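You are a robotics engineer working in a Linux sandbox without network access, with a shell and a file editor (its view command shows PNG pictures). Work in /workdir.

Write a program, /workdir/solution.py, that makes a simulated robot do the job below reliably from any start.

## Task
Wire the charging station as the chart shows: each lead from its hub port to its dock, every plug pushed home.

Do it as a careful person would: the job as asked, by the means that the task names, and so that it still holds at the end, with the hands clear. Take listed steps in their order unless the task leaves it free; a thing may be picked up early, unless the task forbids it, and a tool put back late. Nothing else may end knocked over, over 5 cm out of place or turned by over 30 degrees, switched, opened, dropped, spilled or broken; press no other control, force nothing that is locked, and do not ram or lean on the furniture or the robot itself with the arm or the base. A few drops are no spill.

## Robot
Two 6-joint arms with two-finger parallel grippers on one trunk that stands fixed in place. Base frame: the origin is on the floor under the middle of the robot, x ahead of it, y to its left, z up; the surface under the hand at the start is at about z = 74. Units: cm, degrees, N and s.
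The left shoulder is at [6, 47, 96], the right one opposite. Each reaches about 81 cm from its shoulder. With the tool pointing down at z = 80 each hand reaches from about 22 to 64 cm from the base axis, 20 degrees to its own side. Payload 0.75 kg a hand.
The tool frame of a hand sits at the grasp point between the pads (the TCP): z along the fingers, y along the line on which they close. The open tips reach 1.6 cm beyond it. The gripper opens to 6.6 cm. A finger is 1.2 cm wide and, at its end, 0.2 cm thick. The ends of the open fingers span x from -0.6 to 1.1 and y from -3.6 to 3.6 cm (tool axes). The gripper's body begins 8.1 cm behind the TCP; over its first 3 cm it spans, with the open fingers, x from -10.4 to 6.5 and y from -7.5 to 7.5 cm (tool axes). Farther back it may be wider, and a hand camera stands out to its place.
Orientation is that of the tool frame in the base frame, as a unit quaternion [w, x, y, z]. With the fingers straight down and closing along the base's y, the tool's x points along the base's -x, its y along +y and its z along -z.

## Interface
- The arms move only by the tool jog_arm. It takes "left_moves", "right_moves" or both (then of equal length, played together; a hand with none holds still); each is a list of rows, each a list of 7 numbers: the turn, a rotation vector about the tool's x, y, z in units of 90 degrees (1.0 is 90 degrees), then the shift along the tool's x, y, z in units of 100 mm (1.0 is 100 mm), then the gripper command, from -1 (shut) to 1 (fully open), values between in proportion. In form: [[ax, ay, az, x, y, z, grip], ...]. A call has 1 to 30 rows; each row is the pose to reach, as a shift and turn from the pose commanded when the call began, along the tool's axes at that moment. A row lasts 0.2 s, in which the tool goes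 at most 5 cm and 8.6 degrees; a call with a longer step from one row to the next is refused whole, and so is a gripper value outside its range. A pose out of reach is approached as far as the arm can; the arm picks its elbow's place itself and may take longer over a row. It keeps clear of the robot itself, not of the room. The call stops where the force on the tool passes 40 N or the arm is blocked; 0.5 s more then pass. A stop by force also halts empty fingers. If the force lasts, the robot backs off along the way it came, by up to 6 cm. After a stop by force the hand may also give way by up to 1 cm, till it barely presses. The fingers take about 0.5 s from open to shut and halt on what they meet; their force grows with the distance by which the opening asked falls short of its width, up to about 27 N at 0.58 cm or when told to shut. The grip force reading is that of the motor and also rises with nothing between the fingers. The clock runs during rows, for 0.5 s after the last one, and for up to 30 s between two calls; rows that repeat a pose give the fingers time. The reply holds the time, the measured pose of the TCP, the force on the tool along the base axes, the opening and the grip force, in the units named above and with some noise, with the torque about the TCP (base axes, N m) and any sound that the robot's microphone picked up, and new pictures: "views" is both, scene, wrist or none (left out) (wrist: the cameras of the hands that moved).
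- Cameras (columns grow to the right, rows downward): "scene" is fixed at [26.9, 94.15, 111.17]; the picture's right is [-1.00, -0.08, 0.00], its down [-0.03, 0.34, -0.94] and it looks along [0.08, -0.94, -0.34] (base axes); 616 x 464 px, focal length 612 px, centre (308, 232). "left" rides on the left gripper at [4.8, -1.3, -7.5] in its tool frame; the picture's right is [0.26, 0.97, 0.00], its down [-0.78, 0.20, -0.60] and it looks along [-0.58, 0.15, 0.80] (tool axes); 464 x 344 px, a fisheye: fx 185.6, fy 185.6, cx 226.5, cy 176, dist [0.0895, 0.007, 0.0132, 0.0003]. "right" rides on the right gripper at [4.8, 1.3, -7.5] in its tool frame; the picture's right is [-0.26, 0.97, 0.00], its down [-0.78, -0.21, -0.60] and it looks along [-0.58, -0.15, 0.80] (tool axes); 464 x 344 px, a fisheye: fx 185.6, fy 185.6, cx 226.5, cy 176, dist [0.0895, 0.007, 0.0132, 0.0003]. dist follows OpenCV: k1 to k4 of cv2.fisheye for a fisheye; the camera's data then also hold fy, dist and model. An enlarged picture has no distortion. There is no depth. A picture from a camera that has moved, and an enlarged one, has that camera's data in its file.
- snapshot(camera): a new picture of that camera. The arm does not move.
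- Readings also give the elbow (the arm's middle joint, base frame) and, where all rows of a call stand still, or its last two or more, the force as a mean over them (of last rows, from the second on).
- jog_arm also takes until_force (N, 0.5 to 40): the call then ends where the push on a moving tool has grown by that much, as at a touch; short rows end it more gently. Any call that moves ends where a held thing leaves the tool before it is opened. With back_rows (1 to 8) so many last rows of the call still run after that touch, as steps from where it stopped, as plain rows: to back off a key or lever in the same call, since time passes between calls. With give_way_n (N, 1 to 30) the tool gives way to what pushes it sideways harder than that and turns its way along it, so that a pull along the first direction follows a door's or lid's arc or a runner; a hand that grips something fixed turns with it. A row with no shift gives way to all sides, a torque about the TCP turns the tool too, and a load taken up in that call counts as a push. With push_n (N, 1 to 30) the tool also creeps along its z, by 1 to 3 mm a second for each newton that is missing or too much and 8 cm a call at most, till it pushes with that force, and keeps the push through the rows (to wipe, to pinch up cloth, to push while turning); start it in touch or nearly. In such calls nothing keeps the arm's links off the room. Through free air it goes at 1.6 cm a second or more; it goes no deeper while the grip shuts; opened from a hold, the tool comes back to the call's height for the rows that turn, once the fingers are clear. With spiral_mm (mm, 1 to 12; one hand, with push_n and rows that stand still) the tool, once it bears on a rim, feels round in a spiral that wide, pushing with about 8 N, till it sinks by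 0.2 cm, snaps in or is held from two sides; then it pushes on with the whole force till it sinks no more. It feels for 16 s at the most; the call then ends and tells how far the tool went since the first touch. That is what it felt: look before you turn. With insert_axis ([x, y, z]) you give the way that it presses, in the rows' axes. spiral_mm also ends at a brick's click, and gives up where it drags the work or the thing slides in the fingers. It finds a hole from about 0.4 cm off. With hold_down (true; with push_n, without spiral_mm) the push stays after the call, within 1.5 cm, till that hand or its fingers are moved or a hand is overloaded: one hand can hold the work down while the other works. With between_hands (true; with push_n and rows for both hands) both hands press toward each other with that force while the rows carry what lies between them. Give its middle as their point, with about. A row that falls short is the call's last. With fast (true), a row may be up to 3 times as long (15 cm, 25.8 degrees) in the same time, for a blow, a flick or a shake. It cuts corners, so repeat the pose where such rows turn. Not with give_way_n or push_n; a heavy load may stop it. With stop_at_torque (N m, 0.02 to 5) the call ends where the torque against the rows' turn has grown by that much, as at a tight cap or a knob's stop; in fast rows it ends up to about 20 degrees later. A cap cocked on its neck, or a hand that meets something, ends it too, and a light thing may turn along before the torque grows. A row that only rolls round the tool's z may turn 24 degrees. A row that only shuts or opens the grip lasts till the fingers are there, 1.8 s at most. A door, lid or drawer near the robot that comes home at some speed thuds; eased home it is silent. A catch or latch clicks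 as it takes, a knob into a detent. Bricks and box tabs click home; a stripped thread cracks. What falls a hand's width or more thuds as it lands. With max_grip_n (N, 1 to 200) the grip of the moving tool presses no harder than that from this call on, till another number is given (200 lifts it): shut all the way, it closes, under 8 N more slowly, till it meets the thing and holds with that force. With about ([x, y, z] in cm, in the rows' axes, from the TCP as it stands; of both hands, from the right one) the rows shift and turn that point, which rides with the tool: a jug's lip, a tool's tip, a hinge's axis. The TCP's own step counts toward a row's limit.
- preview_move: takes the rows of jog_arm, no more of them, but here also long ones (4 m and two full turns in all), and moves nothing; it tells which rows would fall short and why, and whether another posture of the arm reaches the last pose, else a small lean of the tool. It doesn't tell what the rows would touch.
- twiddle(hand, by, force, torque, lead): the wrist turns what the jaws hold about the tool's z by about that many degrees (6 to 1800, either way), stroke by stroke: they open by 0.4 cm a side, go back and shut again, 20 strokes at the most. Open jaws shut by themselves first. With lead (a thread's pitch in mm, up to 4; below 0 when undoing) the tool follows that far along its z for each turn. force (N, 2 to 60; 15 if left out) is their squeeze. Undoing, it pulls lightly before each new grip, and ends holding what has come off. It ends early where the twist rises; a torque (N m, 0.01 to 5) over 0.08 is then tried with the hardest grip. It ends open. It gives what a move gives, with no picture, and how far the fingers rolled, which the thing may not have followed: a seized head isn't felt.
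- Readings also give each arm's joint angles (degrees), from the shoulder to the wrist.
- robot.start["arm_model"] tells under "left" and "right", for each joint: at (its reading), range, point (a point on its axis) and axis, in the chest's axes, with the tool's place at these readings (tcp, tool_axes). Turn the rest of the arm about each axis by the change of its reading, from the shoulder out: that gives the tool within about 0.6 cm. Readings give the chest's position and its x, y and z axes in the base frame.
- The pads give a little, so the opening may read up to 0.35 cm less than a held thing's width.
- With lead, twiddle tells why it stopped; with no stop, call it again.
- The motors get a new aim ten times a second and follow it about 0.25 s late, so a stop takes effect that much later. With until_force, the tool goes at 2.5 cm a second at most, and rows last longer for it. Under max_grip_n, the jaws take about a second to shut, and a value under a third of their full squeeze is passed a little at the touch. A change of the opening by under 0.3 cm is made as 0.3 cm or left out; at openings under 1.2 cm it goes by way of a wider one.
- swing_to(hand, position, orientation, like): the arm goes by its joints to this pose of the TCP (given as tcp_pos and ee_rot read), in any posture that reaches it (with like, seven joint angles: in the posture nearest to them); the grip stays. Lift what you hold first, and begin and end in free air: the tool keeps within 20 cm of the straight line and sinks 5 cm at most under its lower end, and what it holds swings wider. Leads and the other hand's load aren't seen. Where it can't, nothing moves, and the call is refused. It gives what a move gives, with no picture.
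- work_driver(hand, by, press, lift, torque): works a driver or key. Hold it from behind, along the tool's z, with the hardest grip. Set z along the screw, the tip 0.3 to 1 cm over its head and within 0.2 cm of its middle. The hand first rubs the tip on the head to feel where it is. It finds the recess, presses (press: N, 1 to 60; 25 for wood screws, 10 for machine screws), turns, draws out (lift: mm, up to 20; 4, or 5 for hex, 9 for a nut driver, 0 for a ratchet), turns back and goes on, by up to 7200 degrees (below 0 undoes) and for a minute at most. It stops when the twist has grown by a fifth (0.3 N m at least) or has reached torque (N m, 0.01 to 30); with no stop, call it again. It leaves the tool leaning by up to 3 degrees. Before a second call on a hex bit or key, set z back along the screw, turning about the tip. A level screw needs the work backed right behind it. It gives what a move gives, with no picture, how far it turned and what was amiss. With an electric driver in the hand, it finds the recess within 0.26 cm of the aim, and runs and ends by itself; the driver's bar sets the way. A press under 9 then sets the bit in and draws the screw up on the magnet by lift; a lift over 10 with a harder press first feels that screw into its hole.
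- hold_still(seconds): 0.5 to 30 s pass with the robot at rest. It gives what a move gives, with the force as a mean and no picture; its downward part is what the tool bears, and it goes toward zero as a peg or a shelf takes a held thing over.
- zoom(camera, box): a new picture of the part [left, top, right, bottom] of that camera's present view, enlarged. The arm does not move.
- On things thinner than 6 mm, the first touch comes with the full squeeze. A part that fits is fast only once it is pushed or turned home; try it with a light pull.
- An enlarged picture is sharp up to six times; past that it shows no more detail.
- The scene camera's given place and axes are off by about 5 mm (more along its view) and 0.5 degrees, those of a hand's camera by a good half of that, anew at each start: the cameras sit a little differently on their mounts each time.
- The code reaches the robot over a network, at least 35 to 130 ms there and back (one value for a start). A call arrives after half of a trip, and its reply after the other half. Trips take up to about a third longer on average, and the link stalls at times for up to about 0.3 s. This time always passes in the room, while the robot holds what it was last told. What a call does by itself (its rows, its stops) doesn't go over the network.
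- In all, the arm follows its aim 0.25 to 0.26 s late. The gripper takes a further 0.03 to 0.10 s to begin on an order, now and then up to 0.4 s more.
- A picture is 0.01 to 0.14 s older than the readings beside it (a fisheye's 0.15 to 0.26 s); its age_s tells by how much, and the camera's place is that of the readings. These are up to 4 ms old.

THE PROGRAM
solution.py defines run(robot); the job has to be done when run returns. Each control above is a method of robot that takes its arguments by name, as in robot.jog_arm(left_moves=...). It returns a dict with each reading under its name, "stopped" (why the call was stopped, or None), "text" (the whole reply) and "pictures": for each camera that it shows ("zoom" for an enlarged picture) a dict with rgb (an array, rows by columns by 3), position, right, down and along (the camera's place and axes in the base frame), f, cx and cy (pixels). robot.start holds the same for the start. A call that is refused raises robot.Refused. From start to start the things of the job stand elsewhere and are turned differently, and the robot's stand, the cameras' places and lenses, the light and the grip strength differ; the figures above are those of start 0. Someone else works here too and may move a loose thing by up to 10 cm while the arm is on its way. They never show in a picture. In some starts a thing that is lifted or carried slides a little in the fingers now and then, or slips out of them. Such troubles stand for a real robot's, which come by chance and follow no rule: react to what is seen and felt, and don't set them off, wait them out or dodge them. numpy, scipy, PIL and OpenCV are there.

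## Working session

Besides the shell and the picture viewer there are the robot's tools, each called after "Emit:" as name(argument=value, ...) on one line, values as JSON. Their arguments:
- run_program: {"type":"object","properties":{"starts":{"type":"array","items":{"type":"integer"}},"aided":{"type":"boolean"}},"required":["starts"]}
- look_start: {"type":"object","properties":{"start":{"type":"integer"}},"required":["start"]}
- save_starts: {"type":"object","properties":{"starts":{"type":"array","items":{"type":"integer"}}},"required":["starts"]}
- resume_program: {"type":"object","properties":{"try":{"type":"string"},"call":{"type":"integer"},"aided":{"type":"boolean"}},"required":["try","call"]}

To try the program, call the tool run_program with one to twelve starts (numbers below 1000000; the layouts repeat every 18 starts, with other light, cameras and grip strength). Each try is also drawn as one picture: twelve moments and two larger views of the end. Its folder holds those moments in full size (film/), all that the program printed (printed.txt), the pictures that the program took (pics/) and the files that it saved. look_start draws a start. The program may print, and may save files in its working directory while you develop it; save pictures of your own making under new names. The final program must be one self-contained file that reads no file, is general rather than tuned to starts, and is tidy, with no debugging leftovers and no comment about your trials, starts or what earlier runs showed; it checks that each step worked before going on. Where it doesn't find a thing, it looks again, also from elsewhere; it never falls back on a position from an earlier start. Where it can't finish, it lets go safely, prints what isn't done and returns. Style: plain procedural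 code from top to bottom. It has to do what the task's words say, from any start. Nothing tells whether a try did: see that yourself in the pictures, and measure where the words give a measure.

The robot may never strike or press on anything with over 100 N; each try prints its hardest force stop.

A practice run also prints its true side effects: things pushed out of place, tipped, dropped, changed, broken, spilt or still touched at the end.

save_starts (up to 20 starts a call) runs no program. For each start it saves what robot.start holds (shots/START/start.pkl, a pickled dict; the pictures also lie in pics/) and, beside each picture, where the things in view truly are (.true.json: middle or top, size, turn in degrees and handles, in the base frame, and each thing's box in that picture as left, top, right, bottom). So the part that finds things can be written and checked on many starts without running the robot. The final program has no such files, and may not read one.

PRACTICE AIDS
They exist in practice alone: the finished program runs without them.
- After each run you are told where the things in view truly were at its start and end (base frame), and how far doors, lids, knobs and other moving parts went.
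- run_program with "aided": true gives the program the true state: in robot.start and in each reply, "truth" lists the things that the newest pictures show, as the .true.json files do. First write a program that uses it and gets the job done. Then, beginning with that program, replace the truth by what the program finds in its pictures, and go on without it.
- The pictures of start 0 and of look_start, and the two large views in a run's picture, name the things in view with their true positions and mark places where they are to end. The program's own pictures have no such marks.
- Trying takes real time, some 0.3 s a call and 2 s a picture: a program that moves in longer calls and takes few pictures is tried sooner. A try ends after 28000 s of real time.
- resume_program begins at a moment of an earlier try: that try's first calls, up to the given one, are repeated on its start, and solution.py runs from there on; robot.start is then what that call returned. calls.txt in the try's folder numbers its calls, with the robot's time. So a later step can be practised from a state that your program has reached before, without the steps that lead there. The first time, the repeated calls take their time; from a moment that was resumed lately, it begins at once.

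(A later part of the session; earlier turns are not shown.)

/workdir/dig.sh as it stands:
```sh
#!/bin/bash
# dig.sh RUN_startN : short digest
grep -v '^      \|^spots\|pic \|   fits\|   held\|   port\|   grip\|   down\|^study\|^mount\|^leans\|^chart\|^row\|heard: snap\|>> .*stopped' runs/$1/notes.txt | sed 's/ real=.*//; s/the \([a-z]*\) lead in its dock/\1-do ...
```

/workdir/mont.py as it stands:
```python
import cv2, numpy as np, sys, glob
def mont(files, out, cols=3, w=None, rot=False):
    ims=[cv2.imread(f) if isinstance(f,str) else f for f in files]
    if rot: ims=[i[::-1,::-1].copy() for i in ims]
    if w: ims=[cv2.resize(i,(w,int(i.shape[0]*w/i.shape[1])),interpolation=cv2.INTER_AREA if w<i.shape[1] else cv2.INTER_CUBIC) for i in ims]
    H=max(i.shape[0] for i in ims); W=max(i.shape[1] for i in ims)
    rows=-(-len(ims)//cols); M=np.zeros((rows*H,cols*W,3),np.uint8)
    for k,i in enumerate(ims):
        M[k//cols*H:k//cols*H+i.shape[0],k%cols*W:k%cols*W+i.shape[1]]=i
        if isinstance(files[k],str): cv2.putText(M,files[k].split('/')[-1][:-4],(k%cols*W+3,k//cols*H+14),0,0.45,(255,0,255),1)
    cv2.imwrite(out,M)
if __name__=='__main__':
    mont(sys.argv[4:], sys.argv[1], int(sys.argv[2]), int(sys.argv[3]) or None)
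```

```bash
cd /workdir && ./dig.sh 033_start13; ./dig.sh 033_start11
```

```text
JOB orange-dock 0 t=61.1|aside yellow wide right 15 [ 41.7 -21.7 74.2] 34| clearance 1.4 0| hemmed 0.0 0.0| put [ 35.7 -33.2 74.5]
orange-dock 1 t=95.3|route right 30 slim [41.3 0.7 73.9] 4 True| clearance 4.5 0| hemmed 0.0 0.0| R snap 0.57
green-dock 0 t=139.6|aside red barrel left -5 [31. 48.8 74.4] 37| clearance 9.1 0| hemmed 0.0 0.0| put [29.7 54.3 74.5]
green-dock 1 t=171.2|aside red wide left 5 [40.3 36.5 74.3] 7| clearance 3.1 0| hemmed 0.0 0.0| put [38.7 54.3 74.5]
green-dock 2 t=202.7|route left 10 slim [37. 27.5 74.3] 8 True| clearance 6.8 0| hemmed 0.0 0.0|SETBACK the cable did not come between the fingers by itself
green-dock 3 t=247.6|route left 10 slim [37. 28.7 74.3] 9 True| clearance 6.8 1| hemmed 0.0 0.0|SETBACK the cable did not come between the fingers by itself
green-dock 4 t=291.6|route left 10 slim [36.8 29.8 74.3] 13 True| clearance 6.6 1| hemmed 0.0 0.0|SETBACK the cable did not come between the fingers by itself
green-dock 5 t=335.9|route left 10 slim [36.5 31. 74.3] 17 True| clearance 6.6 1| hemmed 0.0 0.0| R snap 0.53
orange-hub 0 t=374.7|route left 30 wide [36.9 15.3 74.8] 72 True| clearance 3.9 0| hemmed 0.14 0.15| unsound 0.22 33.1| put [38.7 4.3 74.5]
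orange-hub 1 t=416.4|route left 30 wide [36.9 6.1 74.8] 37 True| clearance 6.9 0| hemmed 0.0 0.0| unsound 0.22 33.1| put [35.7 -0.7 74.5]
orange-hub 2 t=468.9|route left 30 wide [35.3 -0.5 74.8] 13 True| clearance 10.2 0| hemmed 0.0 0.0| R snap 0.74
green-hub 0 t=512.5|route left 20 wide [37.9 7.9 74.4] -69 True| clearance 2.9 0| hemmed 0.0 0.0| R snap 0.73
red-hub 0 t=553.7|route left 5 wide [38.2 55.5 74.3] 43 True| clearance 3.2 0| hemmed 0.0 0.0| R snap 0.82
red-dock 0 t=596.8|route left 25 barrel [31.3 43.4 74.5] 58 False| clearance 10.3 0| hemmed 0.0 0.0|SETBACK the cable did not come between the fingers by itself
red-dock 1 t=641.3|route left 25 barrel [30.8 43.6 74.6] 60 False| clearance 10.6 1| hemmed 0.0 0.0| put [32.7 4.3 74.5]
red-dock 2 t=676.0|route right 30 barrel [32.8 4.1 74.2] -8 True| clearance 12.8 0| hemmed 0.0 0.0| R snap 0.88
yellow-hub 0 t=718.6|route right 5 wide [ 35.8 -31. 74.2] 14 False| clearance 7.0 0| hemmed 0.0 0.0| put [32.7 -5.7 74.5]
yellow-hub 1 t=751.3|route left 10 wide [32.9 -2.8 74.8] 41 True| clearance 8.5 0| hemmed 0.21 0.0| R stuck 0.68
yellow-hub 2 t=798.5| insp yellow wide 0.3| AGAIN yellow wide {'snap'}
yellow-dock 0 t=824.2|route right 25 barrel [ 41.7 -26.5 74.1] -43 False| clearance 1.7 0| hemmed 0.21 0.0| >> 863.0 ['heard: pop']| put [38.7 -0.7 74.5]| insp red barrel 0.12| insp orange wide -0.0| insp yellow wide 0.09| insp red wide -0.02| insp green wide 0.1| insp green slim 0.06
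orange-dock 2 t=902.8
orange-dock 3 t=913.4|route right 30 slim [40.1 3.6 73.8] 46 True| clearance 2.1 0| hemmed 0.0 0.13| unsound 0.3 13.7|SETBACK there is no place in reach to lay the plug
orange-dock 4 t=965.5|route right 30 slim [40.8 3.8 74.5] 49 True| clearance 2.3 1| hemmed 0.0 0.02| unsound 0.29 14.8|SETBACK there is no place in reach to lay the plug
orange-dock 5 t=1017.9|route right 30 slim [39.6 3.8 73.9] 53 True| clearance 2.4 2| unsound 0.19 33.0|SETBACK there is no place in reach to lay the plug
orange-dock 6 t=1066.3|route right 30 slim [40.2 3.9 74.5] 61 True| clearance 2.0 3| hemmed 0.0 0.11| unsound 0.29 13.2| put [38.7 -5.7 74.5]
orange-dock 7 t=1110.5|route right 30 slim [37.9 -3.8 74. ] 29 True| clearance 6.8 0| hemmed 0.0 0.0| R snap 0.55
yellow-dock 1 t=1150.2|route left 20 barrel [38.7 0.8 74.8] 3 True| clearance 7.0 0| hemmed 0.0 0.0| R snap 0.95| insp orange slim 0.06| insp red barrel 0.13| insp orange wide 0.11| insp yellow wide 0.08| insp red wide 0.08| insp green wide 0.1| insp yellow barrel 0.06| insp green slim 0.06|END [] t=1217.7|
JOB orange-dock 0 t=68.5| short right hand would fall short: row 26, 27, 28 (row 26: joint 6 at its end (1 is at the shoulder); short by 0.3 cm and 60.0 degrees; another posture of the arm reaches the last pose) [24.7 -2.9 84.3]|SETBACK the arm cannot reach there
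orange-dock 1 t=68.5|aside yellow barrel right 15 [ 46.3 -24.5 74.2] -1| clearance 3.7 0| hemmed 0.0 0.0| put [ 43.9 -37.9 74.5]
orange-dock 2 t=108.4|route right 20 slim [40.9 -4.1 74.1] 6 True| clearance 9.8 0| hemmed 0.0 0.0| R snap 0.42
green-dock 0 t=149.0|aside red barrel left 5 [40.1 42.4 74.5] -8| clearance 7.8 0| hemmed 0.0 0.0| put [40.9 47.1 74.5]
green-dock 1 t=181.2|aside red wide left 5 [37.7 27.2 74.4] -8| clearance 9.9 0| hemmed 0.0 0.0| put [34.9 54.6 74.5]
green-dock 2 t=214.8|route left 15 slim [35.5 20.6 74.1] 23 True| clearance 12.2 0| hemmed 0.0 0.0| R snap 0.45
orange-hub 0 t=253.5|route right 30 wide [38.4 8.8 74.5] 77 True| clearance 7.6 0| hemmed 0.21 0.0| put [37.9 -2.9 74.5]
orange-hub 1 t=288.9|route right 25 wide [38.1 -1.7 74.3] 42 True| clearance 9.9 0| hemmed 0.0 0.0| R snap 0.83
green-hub 0 t=332.8|route left 30 wide [40.1 0.8 74.5] -78 True| clearance 4.6 0| hemmed 0.0 0.0| R miss -0.07| R snap 0.9
yellow-hub 0 t=384.6|route right 25 wide [46.7 -9.2 74.1] 29 False| clearance 2.7 0| hemmed 0.0 0.0| put [37.9 4.6 74.5]
yellow-hub 1 t=416.0|route left 30 wide [36.6 5.8 74.1] 12 True| clearance 13.2 0| hemmed 0.0 0.0| R snap 0.7
yellow-dock 0 t=461.2|route right 25 barrel [ 43.4 -23.9 74.2] -24 False| clearance 6.0 0| hemmed 0.0 0.0| put [37.9 7.1 74.5]
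yellow-dock 1 t=500.4|route left 25 barrel [36.7 8.2 74.8] 14 True| clearance 13.1 0| hemmed 0.0 0.0|SETBACK the plug is no longer where it was seen
yellow-dock 2 t=526.8|route left 25 barrel [37.8 3.1 74.5] -7 True| clearance 12.3 0| hemmed 0.0 0.0| R snap 0.89
red-hub 0 t=567.6|route left 5 wide [34.9 54.7 74.8] 10 True| clearance 12.8 0| hemmed 0.0 0.0| R miss -0.09| R snap 0.99
red-dock 0 t=635.4|route left 25 barrel [37.4 40.1 74.1] 68 False| clearance 8.1 0| hemmed 0.0 0.0| put [43.9 -5.4 74.5]
red-dock 1 t=674.7|route right 30 barrel [44.2 -7.5 74.1] -30 True| clearance 6.0 0| hemmed 0.0 0.0| R snap 0.97| insp orange slim 0.07| insp red barrel 0.07| insp orange wide 0.11| insp yellow wide 0.13| insp red wide -0.04| insp green wide 0.08| insp yellow barrel 0.11| insp green slim 0.05|END [] t=743.0|
```

```bash
cd /workdir && for s in 2 3 4 5 7 8 10 11 12 13 15 16; do echo "== $s $(grep '^study' runs/033_start$s/notes.txt | awk '{print $3,$4,$5,$6}' | tr -s ' ' | tr '\n' ';' | sed 's/ 7[0-9.]*\]//g')"; ./dig.sh 033_start$s | grep -E 'aside (red|yellow)|^(red|yellow)-dock 0|^(red|yellow)-hub' | sed 's/| clearance/ cl/; s/| insp.*//' | cut -c1-170; done
```

```text
== 2 wide [49.61 4.31;wide [49.04 5.;barrel [49.74 23.92 76.6;slim [49.48 39.66;barrel [ 49. -14.46;slim [ 49.47 -29.48;
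JOB orange-dock 0 t=71.3|aside yellow wide right 5 [ 41. -20.5 74.4] 11 cl 6.6 0| hemmed 0.0 0.0| put [ 34.4 -39.7 74.5]
green-dock 0 t=148.3|aside red barrel left 5 [41.2 42.2 74.5] 31 cl 5.2 0| hemmed 0.0 0.0| put [40.4 47.8 74.5]
green-dock 1 t=180.7|aside red wide left 5 [49. 29.2 74.4] 30 cl -0.8 0| unsound 0.2 33.5| put [43.4 55.3 74.5]
yellow-hub 0 t=340.8|route right -5 wide [ 34.5 -39. 74.3] -3 False cl 12.4 0| hemmed 0.0 0.0| put [34.4 -4.7 74.5]
yellow-hub 1 t=375.2|route left 5 wide [34.7 -4.5 74.5] 33 True cl 11.2 0| hemmed 0.0 0.0| R snap 0.79
yellow-dock 0 t=417.9|route right 25 barrel [ 39.8 -33. 74. ] -65 False cl 6.1 0| hemmed 0.0 0.0| put [34.4 -4.7 74.5]
red-hub 0 t=496.0|route left 30 wide [41.2 55. 74.5] 51 True cl 6.0 0| hemmed 0.0 0.0| R snap 0.84
red-dock 0 t=537.5|route left 25 barrel [38.3 40.2 74.5] 63 False cl 7.9 0| hemmed 0.0 0.0| put [34.4 0.3 74.5]
== 3 wide [55.23 -2.4;wide [53.51 -6.7;wide [54.08 -5.86;barrel [54.82 13.42;slim [54.31 29.25 76.5;barrel [ 54.12 -25.12;slim [ 54.51 -39.76;
JOB orange-dock 0 t=86.4|aside yellow barrel right 15 [ 45.5 -40.1 74.4] 29 cl 7.0 0| hemmed 0.0 0.0| put [ 45.4 -47.5 74.5]
orange-dock 1 t=122.1|aside yellow wide right 5 [ 38. -27.3 74.4] 29 cl 13.3 0| hemmed 0.0 0.0| put [ 39.4 -55. 74.5]
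green-dock 0 t=195.9|aside red barrel left 5 [42. 24.2 74.5] -10 cl 10.8 0| hemmed 0.0 0.0| put [42.4 37.5 74.5]
green-dock 1 t=228.6|aside red wide left 5 [39.5 8.9 74.2] -31 cl 10.8 0| hemmed 0.36 0.0| put [48.4 37.5 74.5]
red-hub 0 t=445.5|route left 25 wide [48.4 37.1 74.9] 29 False cl 5.2 0| hemmed 0.0 0.0| put [39.4 -0. 74.5]
red-hub 1 t=480.6|route right 30 wide [39.8 -0.6 73.9] -34 True cl 13.7 0| hemmed 0.0 0.0| R snap 0.73
red-dock 0 t=532.4|route left 25 barrel [41.5 31.5 74.8] 75 False cl 8.8 0| hemmed 0.0 0.0| put [39.4 2.5 74.5]
yellow-hub 0 t=613.7|route right 10 wide [ 39.6 -55. 74.7] -11 True cl 13.7 0| hemmed 0.0 0.0| put [ 39.4 -35. 74.5]
yellow-hub 1 t=645.9|route right 10 wide [ 39.3 -34.8 74.3] 4 True cl 14.6 0| hemmed 0.0 0.0| R snap 0.96
yellow-dock 0 t=689.7|route right 25 barrel [ 41.4 -43.3 74.1] -73 False cl 9.0 0| hemmed 0.0 0.0| put [39.4 -0. 74.5]
== 4 wide [50.08 7.01;wide [48.75 5.38;barrel [49.53 26.1;slim [49.17 39.78;slim [48.85 39.5;slim [48.99 39.78;slim [48.87 39.52;slim [49.36 38.1;barrel [48.63 37.82;barrel [ 48.8 -13.98;slim [ 49.51 -29.21;slim [ 49.54 -29.14;slim [48.64 39.87;slim [48.29 39.69;slim [48.64 39.92;slim [48.33 39.71;slim [48.67 39.92;slim [48.32 39.67;slim [48.68 39.89;slim [48.3 39.69;barrel [ 49.86 -61.64;barrel [ 48.18 -61.33;slim [ 49.53 -62.58;slim [ 48.6 -65.7;wide [50.07 7.01 75.8;wide [48.78 5.46 75.8;barrel [49.51 26.1;slim [49.16 39.72;slim [48.87 39.52;slim [49.17 39.76;slim [48.9 39.51;slim [49.25 39.73;barrel [ 48.81 -13.99;slim [ 49.53 -29.22;slim [ 49.66 -29.16;
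JOB orange-dock 0 t=237.1|aside yellow barrel right 5 [ 46.5 -33.2 74.6] 31 cl 1.4 0| hemmed 0.0 0.0| put [ 43.3 -37. 74.5]
orange-dock 1 t=269.3|aside yellow wide right 5 [ 38.5 -20.1 74.5] 31 cl 7.4 0| hemmed 0.0 0.0| put [ 34.3 -42. 74.5]
green-dock 0 t=337.1|aside red wide left 5 [41.8 36.3 74.1] -18 cl 5.4 0| hemmed 0.0 0.0| put [34.3 48. 74.5]
yellow-hub 0 t=486.5|route right -5 wide [ 34.6 -41.3 74.2] -3 False cl 12.4 0| hemmed 0.0 0.0| put [34.3 0.5 74.5]
yellow-hub 1 t=520.7|route left 30 wide [36.3 2.8 74.6] 35 True cl 12.1 0| hemmed 0.0 0.0| R snap 0.58
yellow-dock 0 t=558.9|route right 25 barrel [ 36.9 -32.1 73.8] -70 False cl 8.7 0| hemmed 0.0 0.0| put [34.3 -4.5 74.5]
red-hub 0 t=632.6|route left 5 wide [34.2 47.6 74.2] -1 True cl 14.5 0| hemmed 0.0 0.0| R stuck 0.65
red-hub 1 t=679.2
red-dock 0 t=704.0|route left 25 barrel [43.3 39.8 74.7] 43 False cl 4.3 0| hemmed 1.0 0.0| unsound 0.27 29.1| put [43.3 -4.5 74.5]
== 5 wide [49.52 10.35;barrel [49.45 29.56;slim [49.45 44.57;barrel [49.68 -9.5 76.4;slim [ 49.46 -24.35;
JOB orange-dock 0 t=60.9|aside yellow barrel right 5 [ 41.1 -27.6 74.4] 26 cl 5.7 0| hemmed 0.0 0.0| put [ 40.5 -31.9 74.5]
orange-dock 1 t=95.2|aside yellow wide right 5 [ 34.4 -14.2 74.3] 26 cl 12.2 0| hemmed 0.0 0.0| put [ 34.5 -39.4 74.5]
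green-dock 0 t=166.7|aside red wide left 5 [44.6 39.4 74.3] -14 cl 3.1 0| hemmed 0.0 0.0| put [34.5 53.1 74.5]
yellow-hub 0 t=322.7|route right -5 wide [ 34.6 -39.8 74.6] -10 False cl 12.2 0| hemmed 0.0 0.0| put [34.5 -4.4 74.5]
yellow-hub 1 t=358.5|route left 25 wide [34. -3.5 74.4] 24 True cl 15.2 0| hemmed 0.21 0.0| R stuck 0.76
yellow-hub 2 t=406.6
yellow-dock 0 t=437.9|route right 25 barrel [ 37.8 -28.3 74.5] -72 False cl 7.9 0| hemmed 0.0 0.0| put [34.5 -1.9 74.5]
red-hub 0 t=514.5|route left 5 wide [34.5 53. 74.4] 0 True cl 14.1 0| hemmed 0.0 0.0| R snap 0.82
red-dock 0 t=554.4|route left 25 barrel [43.4 42.9 74.4] 41 False cl 4.4 0| hemmed 0.0 0.0| put [37.5 3.1 74.5]
== 7 wide [49.57 -5.1;wide [49.58 -5.32;barrel [49.6 14.32;slim [49.56 29.49;barrel [ 49.31 -24.55;slim [ 49.36 -39.44;
JOB orange-dock 0 t=76.8|aside yellow barrel right 5 [ 47.2 -43. 74.5] 18 cl 1.3 0| hemmed 0.0 0.0| put [ 43.5 -46.8 74.5]
orange-dock 1 t=113.0|aside yellow wide right 5 [ 42.5 -28.9 74.3] 19 cl 4.7 0| hemmed 0.0 0.0| put [ 34.5 -54.3 74.5]
green-dock 0 t=188.0|aside red wide left -5 [36.3 21.4 74.3] -19 cl 9.6 0| hemmed 0.0 0.0| put [34.5 43.2 74.5]
yellow-hub 0 t=408.9|route right 5 wide [ 34.6 -54.1 74.3] -4 True cl 13.8 0| hemmed 0.0 0.0| R snap 0.84
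yellow-dock 0 t=452.9|route right 25 barrel [ 40.3 -43.5 74.4] -67 False cl 5.7 0| hemmed 0.0 0.0| put [40.5 0.7 74.5]
red-hub 0 t=533.5|route left -5 wide [34.5 43.4 74.5] 10 False cl 12.2 0| hemmed 0.0 0.0| put [34.5 0.7 74.5]
red-hub 1 t=572.0|route right 30 wide [34.9 -0.4 74.8] -33 True cl 13.9 0| hemmed 0.64 0.0| R snap 0.75
red-dock 0 t=612.5|route left 25 barrel [37.9 32. 74.5] 70 False cl 7.8 0| hemmed 0.0 0.0| put [34.5 -9.3 74.5]
red-hub 2 t=721.2
== 8 wide [49.77 5.24;wide [50.2 4.85;barrel [49.62 24.76;slim [49.36 39.64;barrel [ 50.16 -14.92;slim [ 49.26 -29.59;slim [ 49.07 -29.57;
JOB orange-dock 0 t=72.6|aside yellow wide right 5 [ 46.5 -21.8 74.4] -28 cl 1.2 0| hemmed 0.0 0.0|SETBACK the cable did not come between the fingers by itself
orange-dock 1 t=118.1|aside yellow wide right 5 [ 46.3 -22.2 74.4] -27 cl 1.4 1| hemmed 0.0 0.0| put [ 43.7 -44.5 74.5]
green-dock 0 t=191.0|aside red wide left 5 [40.6 31.3 74.2] -30 cl 5.6 0| hemmed 0.0 0.0| put [34.7 48. 74.5]
red-hub 0 t=345.2|route left 5 wide [35. 47.5 74.3] -1 True cl 13.5 0| hemmed 0.0 0.0| R snap 0.8
red-dock 0 t=387.7|route left 25 barrel [45.5 41.7 74.5] 52 False cl 1.9 0| hemmed 0.5 0.18| unsound 0.23 30.1| put [40.7 0.5 74.5]
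yellow-hub 0 t=480.5|route right 5 wide [ 43.2 -44.9 74.3] -11 False cl 6.1 0| hemmed 0.0 0.0| put [34.7 -4.5 74.5]
yellow-hub 1 t=516.7|route left 10 wide [34.4 -3.4 74.4] 29 True cl 12.7 0| hemmed 0.0 0.0| R snap 0.85
yellow-dock 0 t=565.4|route right 25 barrel [ 39.3 -32.9 75.1] -69 False cl 6.6 0| hemmed 0.0 0.0| put [34.7 -4.5 74.5]
== 10 wide [54.92 5. 76.5;wide [54.62 4.66;barrel [54.78 24.45;slim [54.33 39.45;barrel [ 54.53 -14.74;slim [ 54.4 -29.62;
JOB orange-dock 0 t=68.6|aside yellow wide right 15 [ 45.2 -22.7 74.3] -23 cl 7.9 0| hemmed 0.0 0.0| put [ 48.6 -42.3 74.5]
green-dock 0 t=145.7|aside red wide left 15 [40. 30.5 74.4] 8 cl 14.2 0| hemmed 0.0 0.0| put [48.6 47.7 74.5]
yellow-hub 0 t=296.1|route right 25 wide [ 45.9 -43.1 74.2] -57 False cl 5.6 0| hemmed 0.0 0.0| put [39.6 0.2 74.5]
yellow-hub 1 t=331.3|route left 25 wide [40. 1.3 74.6] 36 True cl 13.1 0| hemmed 0.0 0.0| R snap 0.68
yellow-dock 0 t=369.4|route right 35 barrel [ 38.3 -32.9 74.4] -80 False cl 12.3 0| hemmed 0.0 0.0| put [39.6 7.7 74.5]
red-hub 0 t=447.6|route left 30 wide [48.6 48.7 74.7] 38 True cl 4.8 0| hemmed 0.0 0.0| R snap 0.63
red-dock 0 t=488.6|route left 25 barrel [38.4 42. 74.8] 80 False cl 11.8 0| hemmed 0.0 0.0| put [39.6 0.2 74.5]
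== 11 wide [49.08 4.34;wide [49.69 3.08;barrel [49.38 23.93;slim [49.6 39.55;barrel [ 49.47 -16.2;slim [ 49.42 -29.92;
orange-dock 1 t=68.5|aside yellow barrel right 15 [ 46.3 -24.5 74.2] -1 cl 3.7 0| hemmed 0.0 0.0| put [ 43.9 -37.9 74.5]
green-dock 0 t=149.0|aside red barrel left 5 [40.1 42.4 74.5] -8 cl 7.8 0| hemmed 0.0 0.0| put [40.9 47.1 74.5]
green-dock 1 t=181.2|aside red wide left 5 [37.7 27.2 74.4] -8 cl 9.9 0| hemmed 0.0 0.0| put [34.9 54.6 74.5]
yellow-hub 0 t=384.6|route right 25 wide [46.7 -9.2 74.1] 29 False cl 2.7 0| hemmed 0.0 0.0| put [37.9 4.6 74.5]
yellow-hub 1 t=416.0|route left 30 wide [36.6 5.8 74.1] 12 True cl 13.2 0| hemmed 0.0 0.0| R snap 0.7
yellow-dock 0 t=461.2|route right 25 barrel [ 43.4 -23.9 74.2] -24 False cl 6.0 0| hemmed 0.0 0.0| put [37.9 7.1 74.5]
red-hub 0 t=567.6|route left 5 wide [34.9 54.7 74.8] 10 True cl 12.8 0| hemmed 0.0 0.0| R miss -0.09| R snap 0.99
red-dock 0 t=635.4|route left 25 barrel [37.4 40.1 74.1] 68 False cl 8.1 0| hemmed 0.0 0.0| put [43.9 -5.4 74.5]
== 12 wide [54.58 5.31;wide [54.06 6.88;barrel [54.55 24.77;slim [54.44 39.52;barrel [ 54.79 -13.11;slim [ 54.27 -29.12;slim [ 54.3 -29.22;
JOB orange-dock 0 t=74.5|aside yellow wide right 5 [ 38. -20.9 74.3] 35 cl 12.6 0| hemmed 0.0 0.0| put [ 39. -44. 74.5]
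green-dock 0 t=167.2|aside red barrel left 15 [40.9 39.9 74.5] 31 cl 11.6 0| hemmed 0.0 0.0| put [48. 48.5 74.5]
green-dock 1 t=200.1|aside red wide left 5 [47.6 27.1 74.3] -10 cl 5.2 0| hemmed 0.0 0.0| put [39. 53.5 74.5]
red-hub 0 t=372.2|route left 10 wide [39. 53.4 74.4] 4 True cl 15.1 0| hemmed 0.0 0.0| R snap 0.64
red-dock 0 t=414.3|route left 25 barrel [44.8 43.3 74.5] 69 False cl 6.0 0| hemmed 0.0 0.0| put [39. 1. 74.5]
yellow-hub 0 t=496.1|route right -5 wide [ 39. -44.2 74.4] -9 False cl 12.6 0| hemmed 0.0 0.0| put [39. 1. 74.5]
yellow-hub 1 t=532.2|route left 30 wide [39.5 1.8 74.3] 33 True cl 14.1 0| hemmed 0.0 0.0| R snap 0.64
yellow-dock 0 t=572.6|route right 25 barrel [ 43.3 -30.2 74.6] -67 False cl 7.6 0| hemmed 0.0 0.0| put [39. -1.5 74.5]
== 13 wide [44.72 10.5;barrel [44.43 29.63;slim [44.46 44.54;barrel [ 44.4 -10.56;slim [ 44.77 -25.71;
JOB orange-dock 0 t=61.1|aside yellow wide right 15 [ 41.7 -21.7 74.2] 34 cl 1.4 0| hemmed 0.0 0.0| put [ 35.7 -33.2 74.5]
green-dock 0 t=139.6|aside red barrel left -5 [31. 48.8 74.4] 37 cl 9.1 0| hemmed 0.0 0.0| put [29.7 54.3 74.5]
green-dock 1 t=171.2|aside red wide left 5 [40.3 36.5 74.3] 7 cl 3.1 0| hemmed 0.0 0.0| put [38.7 54.3 74.5]
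red-hub 0 t=553.7|route left 5 wide [38.2 55.5 74.3] 43 True cl 3.2 0| hemmed 0.0 0.0| R snap 0.82
red-dock 0 t=596.8|route left 25 barrel [31.3 43.4 74.5] 58 False cl 10.3 0| hemmed 0.0 0.0|SETBACK the cable did not come between the fingers by itself
yellow-hub 0 t=718.6|route right 5 wide [ 35.8 -31. 74.2] 14 False cl 7.0 0| hemmed 0.0 0.0| put [32.7 -5.7 74.5]
yellow-hub 1 t=751.3|route left 10 wide [32.9 -2.8 74.8] 41 True cl 8.5 0| hemmed 0.21 0.0| R stuck 0.68
yellow-hub 2 t=798.5
yellow-dock 0 t=824.2|route right 25 barrel [ 41.7 -26.5 74.1] -43 False cl 1.7 0| hemmed 0.21 0.0| >> 863.0 ['heard: pop']| put [38.7 -0.7 74.5]
== 15 wide [50.06 6.11;wide [49.19 4.38;barrel [49.61 25.37;slim [49.3 39.6;barrel [ 49.11 -15.;slim [ 49.41 -29.63;slim [ 49.46 -29.58;
JOB orange-dock 0 t=71.5|aside yellow barrel right 15 [ 47.5 -31.7 74.5] 8 cl 1.9 0| hemmed 0.0 0.0| put [ 43.6 -37.5 74.5]
orange-dock 1 t=104.9|aside yellow wide right 5 [ 45.2 -16.6 74.5] 9 cl 3.0 0| hemmed 0.0 0.0| put [ 34.6 -42.5 74.5]
green-dock 0 t=455.5|aside red barrel left 5 [41. 39.7 74.3] -26 cl 5.7 0| hemmed 0.0 0.0| put [40.6 47.5 74.5]
green-dock 1 t=486.0|aside red wide left 5 [34.9 26.7 74.2] -26 cl 11.7 0| hemmed 0.86 0.0| unsound 0.24 33.3| put [34.6 55. 74.5]
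yellow-hub 0 t=643.1|route right 5 wide [ 34.7 -42. 74.3] -4 False cl 13.5 0| hemmed 0.0 0.0| put [37.6 -2.5 74.5]
yellow-hub 1 t=678.1|route left 10 wide [38.7 -0.5 74.8] 37 True cl 7.8 0| hemmed 0.07 0.0| R snap 0.81
yellow-dock 0 t=725.1|route right 25 barrel [ 38.1 -33.6 74.1] -63 False cl 7.9 0| hemmed 0.0 0.0| put [34.6 7.5 74.5]
red-hub 0 t=804.5|route left 5 wide [34.1 55. 74.8] 7 True cl 14.1 0| hemmed 0.0 0.0| R stuck 0.87
red-hub 1 t=855.4
red-dock 0 t=884.3|route left 25 barrel [38.9 43.5 74.9] 72 False cl 6.7 0| hemmed 0.0 0.0| put [37.6 -5. 74.5]
== 16 wide [54.33 4.94 76.3;wide [54.66 4.94 76.5;barrel [54.44 24.41;slim [54.5 39.58;barrel [ 54.68 -14.53;slim [ 54.43 -29.45;
JOB orange-dock 0 t=67.7|aside yellow wide right 5 [ 45.3 -26.9 74.3] 36 cl 5.7 0| hemmed 0.0 0.0| put [ 39.5 -37.1 74.5]
green-dock 0 t=140.7|aside red barrel left -5 [37.2 44.7 74.4] 26 cl 13.2 0| hemmed 0.0 0.0| put [39.5 47.9 74.5]
green-dock 1 t=172.3|aside red wide left 15 [43.9 31.1 74.4] 13 cl 9.9 0| hemmed 0.0 0.0| put [48.5 55.4 74.5]
red-hub 0 t=324.6|route left 10 wide [48.5 55.6 74.4] 16 True cl 6.8 0| hemmed 0.0 0.0| R snap 0.9
red-dock 0 t=365.0|route left 25 barrel [40.9 37.5 74.3] 57 False cl 10.6 0| hemmed 0.0 0.0| put [39.5 -2.1 74.5]
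yellow-hub 0 t=440.6|route right 5 wide [ 39.9 -35.8 74.3] 17 False cl 12.4 0| hemmed 0.0 0.0| put [39.5 0.4 74.5]
yellow-hub 1 t=471.9|route left 30 wide [39.4 1.6 74.1] 32 True cl 14.5 0| hemmed 0.0 0.0|SETBACK the plug is not in the fingers
yellow-hub 2 t=512.1|route left 30 wide [39.2 1.9 74.1] 36 True cl 14.3 1| hemmed 0.0 0.0| R snap 0.81
yellow-dock 0 t=550.0|route right 25 barrel [ 48.7 -31.8 74.4] -50 False cl 3.6 0| hemmed 0.64 0.05|SETBACK the lead is too hemmed in to be taken
```

```bash
cd /workdir && cat t_st.py; cat off.py; cat t_hem.py | head -40
```

```text
from off import *
import dev
dev.note=lambda *a: None
ims=[]
for run,n in (('033_start4',8),('033_start4',9),('033_start4',18),('030_start12',14)):
    hand,pic=P(run,n)
    c=np.array([49,39.7,76.4]) if n<15 and 'start4' in run else np.array([49.5,-29.2,76.4]) if 'start4' in run else np.array([54.3,-29.2,76.4])
    fits=find_boxes(pic,'slim',c,3.5,3.5,4)
    print(run,n,[(round(s,2),p.round(2),rotvec(R).round(1)) for s,p,R in fits])
    s,p,R=fits[0]
    fit_edges(pic,box_edges('slim'),p,R,(2,))
    q=project(pic,p).astype(int); im=pic.drawn[max(q[1]-70,0):q[1]+70,q[0]-70:q[0]+70]; ims.append(cv2.resize(im,(464,464)))
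    im=pic.raw[max(q[1]-70,0):q[1]+70,q[0]-70:q[0]+70,::-1].astype(np.uint8); ims.append(cv2.resize(im,(464,464)))
    for reaches in ((5,3,2),(3,2),(6,4,3,2)):
        spot,clear=find_port(pic,p,R,'slim',0.6)
        p2,R2,s2=fit_edges(pic,box_edges('slim'),spot,R,reaches); print('   ',(spot-p).round(2),round(clear,1),round(s2,2),p2.round(2),rotvec(R2).round(1))
mont(ims,'v/a.png',4,370)
from dev import *
import pickle, glob, json, time, re
from mont import mont
class Fake:
    def __init__(s, start): s.start = start
def L(s): return pickle.load(open(glob.glob(f'runs/0[01][09]_start{s}/log.pkl')[0],'rb'))
def hand_for(s, side):
    r = Fake(pickle.load(open(f'shots/{s % 18}/start.pkl','rb'))); return new_hand(r, side)
def use(hand, reply, reading=None):
    hand.robot.zoom = lambda **k: reply; take_reading(hand, reading or reply)
    return develop(hand, reply['pictures'].get('zoom') or reply['pictures'][hand.side])
import dev as _dev
from functools import lru_cache
@lru_cache(None)
def LOG(run): return pickle.load(open(f'runs/{run}/log.pkl','rb')), [f for f in sorted(glob.glob(f'runs/{run}/pics/*.json'), key=lambda f:int(f.split('/')[-1].split('_')[0])) if not f.split('/')[-1].startswith('000')]
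def P(run, n):
    log, files = LOG(run); st = log['pics'][n]; f = files[n]
    hand = hand_for(int(run.split('start')[1]), st['side'])
    for k in ('pos','read','gap','lean','mount'): setattr(hand, k, st[k])
    shot = {k: (np.array(v) if isinstance(v, list) and k != 'dist' else v) for k, v in json.load(open(f)).items()}
    shot['rgb'] = cv2.imread(f[:-4] + 'png')[..., ::-1].copy()
    pic = develop(hand, shot); pic.n = n; pic.extra = st
    return hand, pic
def tags(run, tag): return [int(f.split('/')[-1][1:4]) for f in sorted(glob.glob(f'runs/{run}/d*_{tag}.jpg'))]
def bgr(pic, text=None):
    r = getattr(pic, 'drawn', pic.raw[..., ::-1].astype(np.uint8)); im = np.zeros((464,464,3),np.uint8); im[:r.shape[0],:r.shape[1]] = r
    cv2.putText(im, text or str(pic.n), (4,456), 0, .6, (255,0,255), 2); return im
from off import *
import dev
out=[]
dev.note=lambda *a: out.append(a)
ims=[]; ports=[]
for f in sorted(glob.glob('runs/030_*/notes.txt')+glob.glob('runs/027_*/notes.txt')):
    run=f.split('/')[1]; Ls=open(f).read().split('\n')
    for i,l in enumerate(Ls):
        if l.startswith('JOB'): colour=l.split()[2]; kind=None
        if l.startswith('aside'): colour=l.split()[1]; kind=re.search(r'(wide|slim|barrel)( on edge)?',l)[0]
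        if l.startswith('route'): kind=re.search(r'(wide|slim|barrel)( on edge)?',l)[0]
        m=re.match(r'   port \[.*?\] \[.*?\] (\S+) (\S+)',l)
        if m: ports.append((float(m[1]),float(m[2]),kind,run))
        if l.startswith('   grip') and kind:
            n=int(re.search(r'pic (\d+)',Ls[i-1])[1]); a=re.findall(r'array\(\[(.*?)\]\)',Ls[i-2]); p=np.array(eval(a[0])); e=eval(a[1])
            if not glob.glob(f'runs/{run}/pics/*.png'): continue
            hand,pic=P(run,n)
            plug=SimpleNamespace(p=p,R=turn('ZYX',e),shape=kind,job=SimpleNamespace(colour=colour))
            h=dev.hemmed_in(pic,plug); _,b,o=out[-1]
            if b>0.35 or o>0.0:
                print(run,n,colour,kind,b,o,h)
                ims.append(bgr(pic,f'{run[4:]} {n} b{b} o{o}'))
mont(ims,'v/a.png',6,250)
P_=np.array([p[:2] for p in ports]); print(len(P_))
for p in sorted(ports):
    if p[0]>0.42 and (p[0]<0.7 or p[1]<5): print(p)
```

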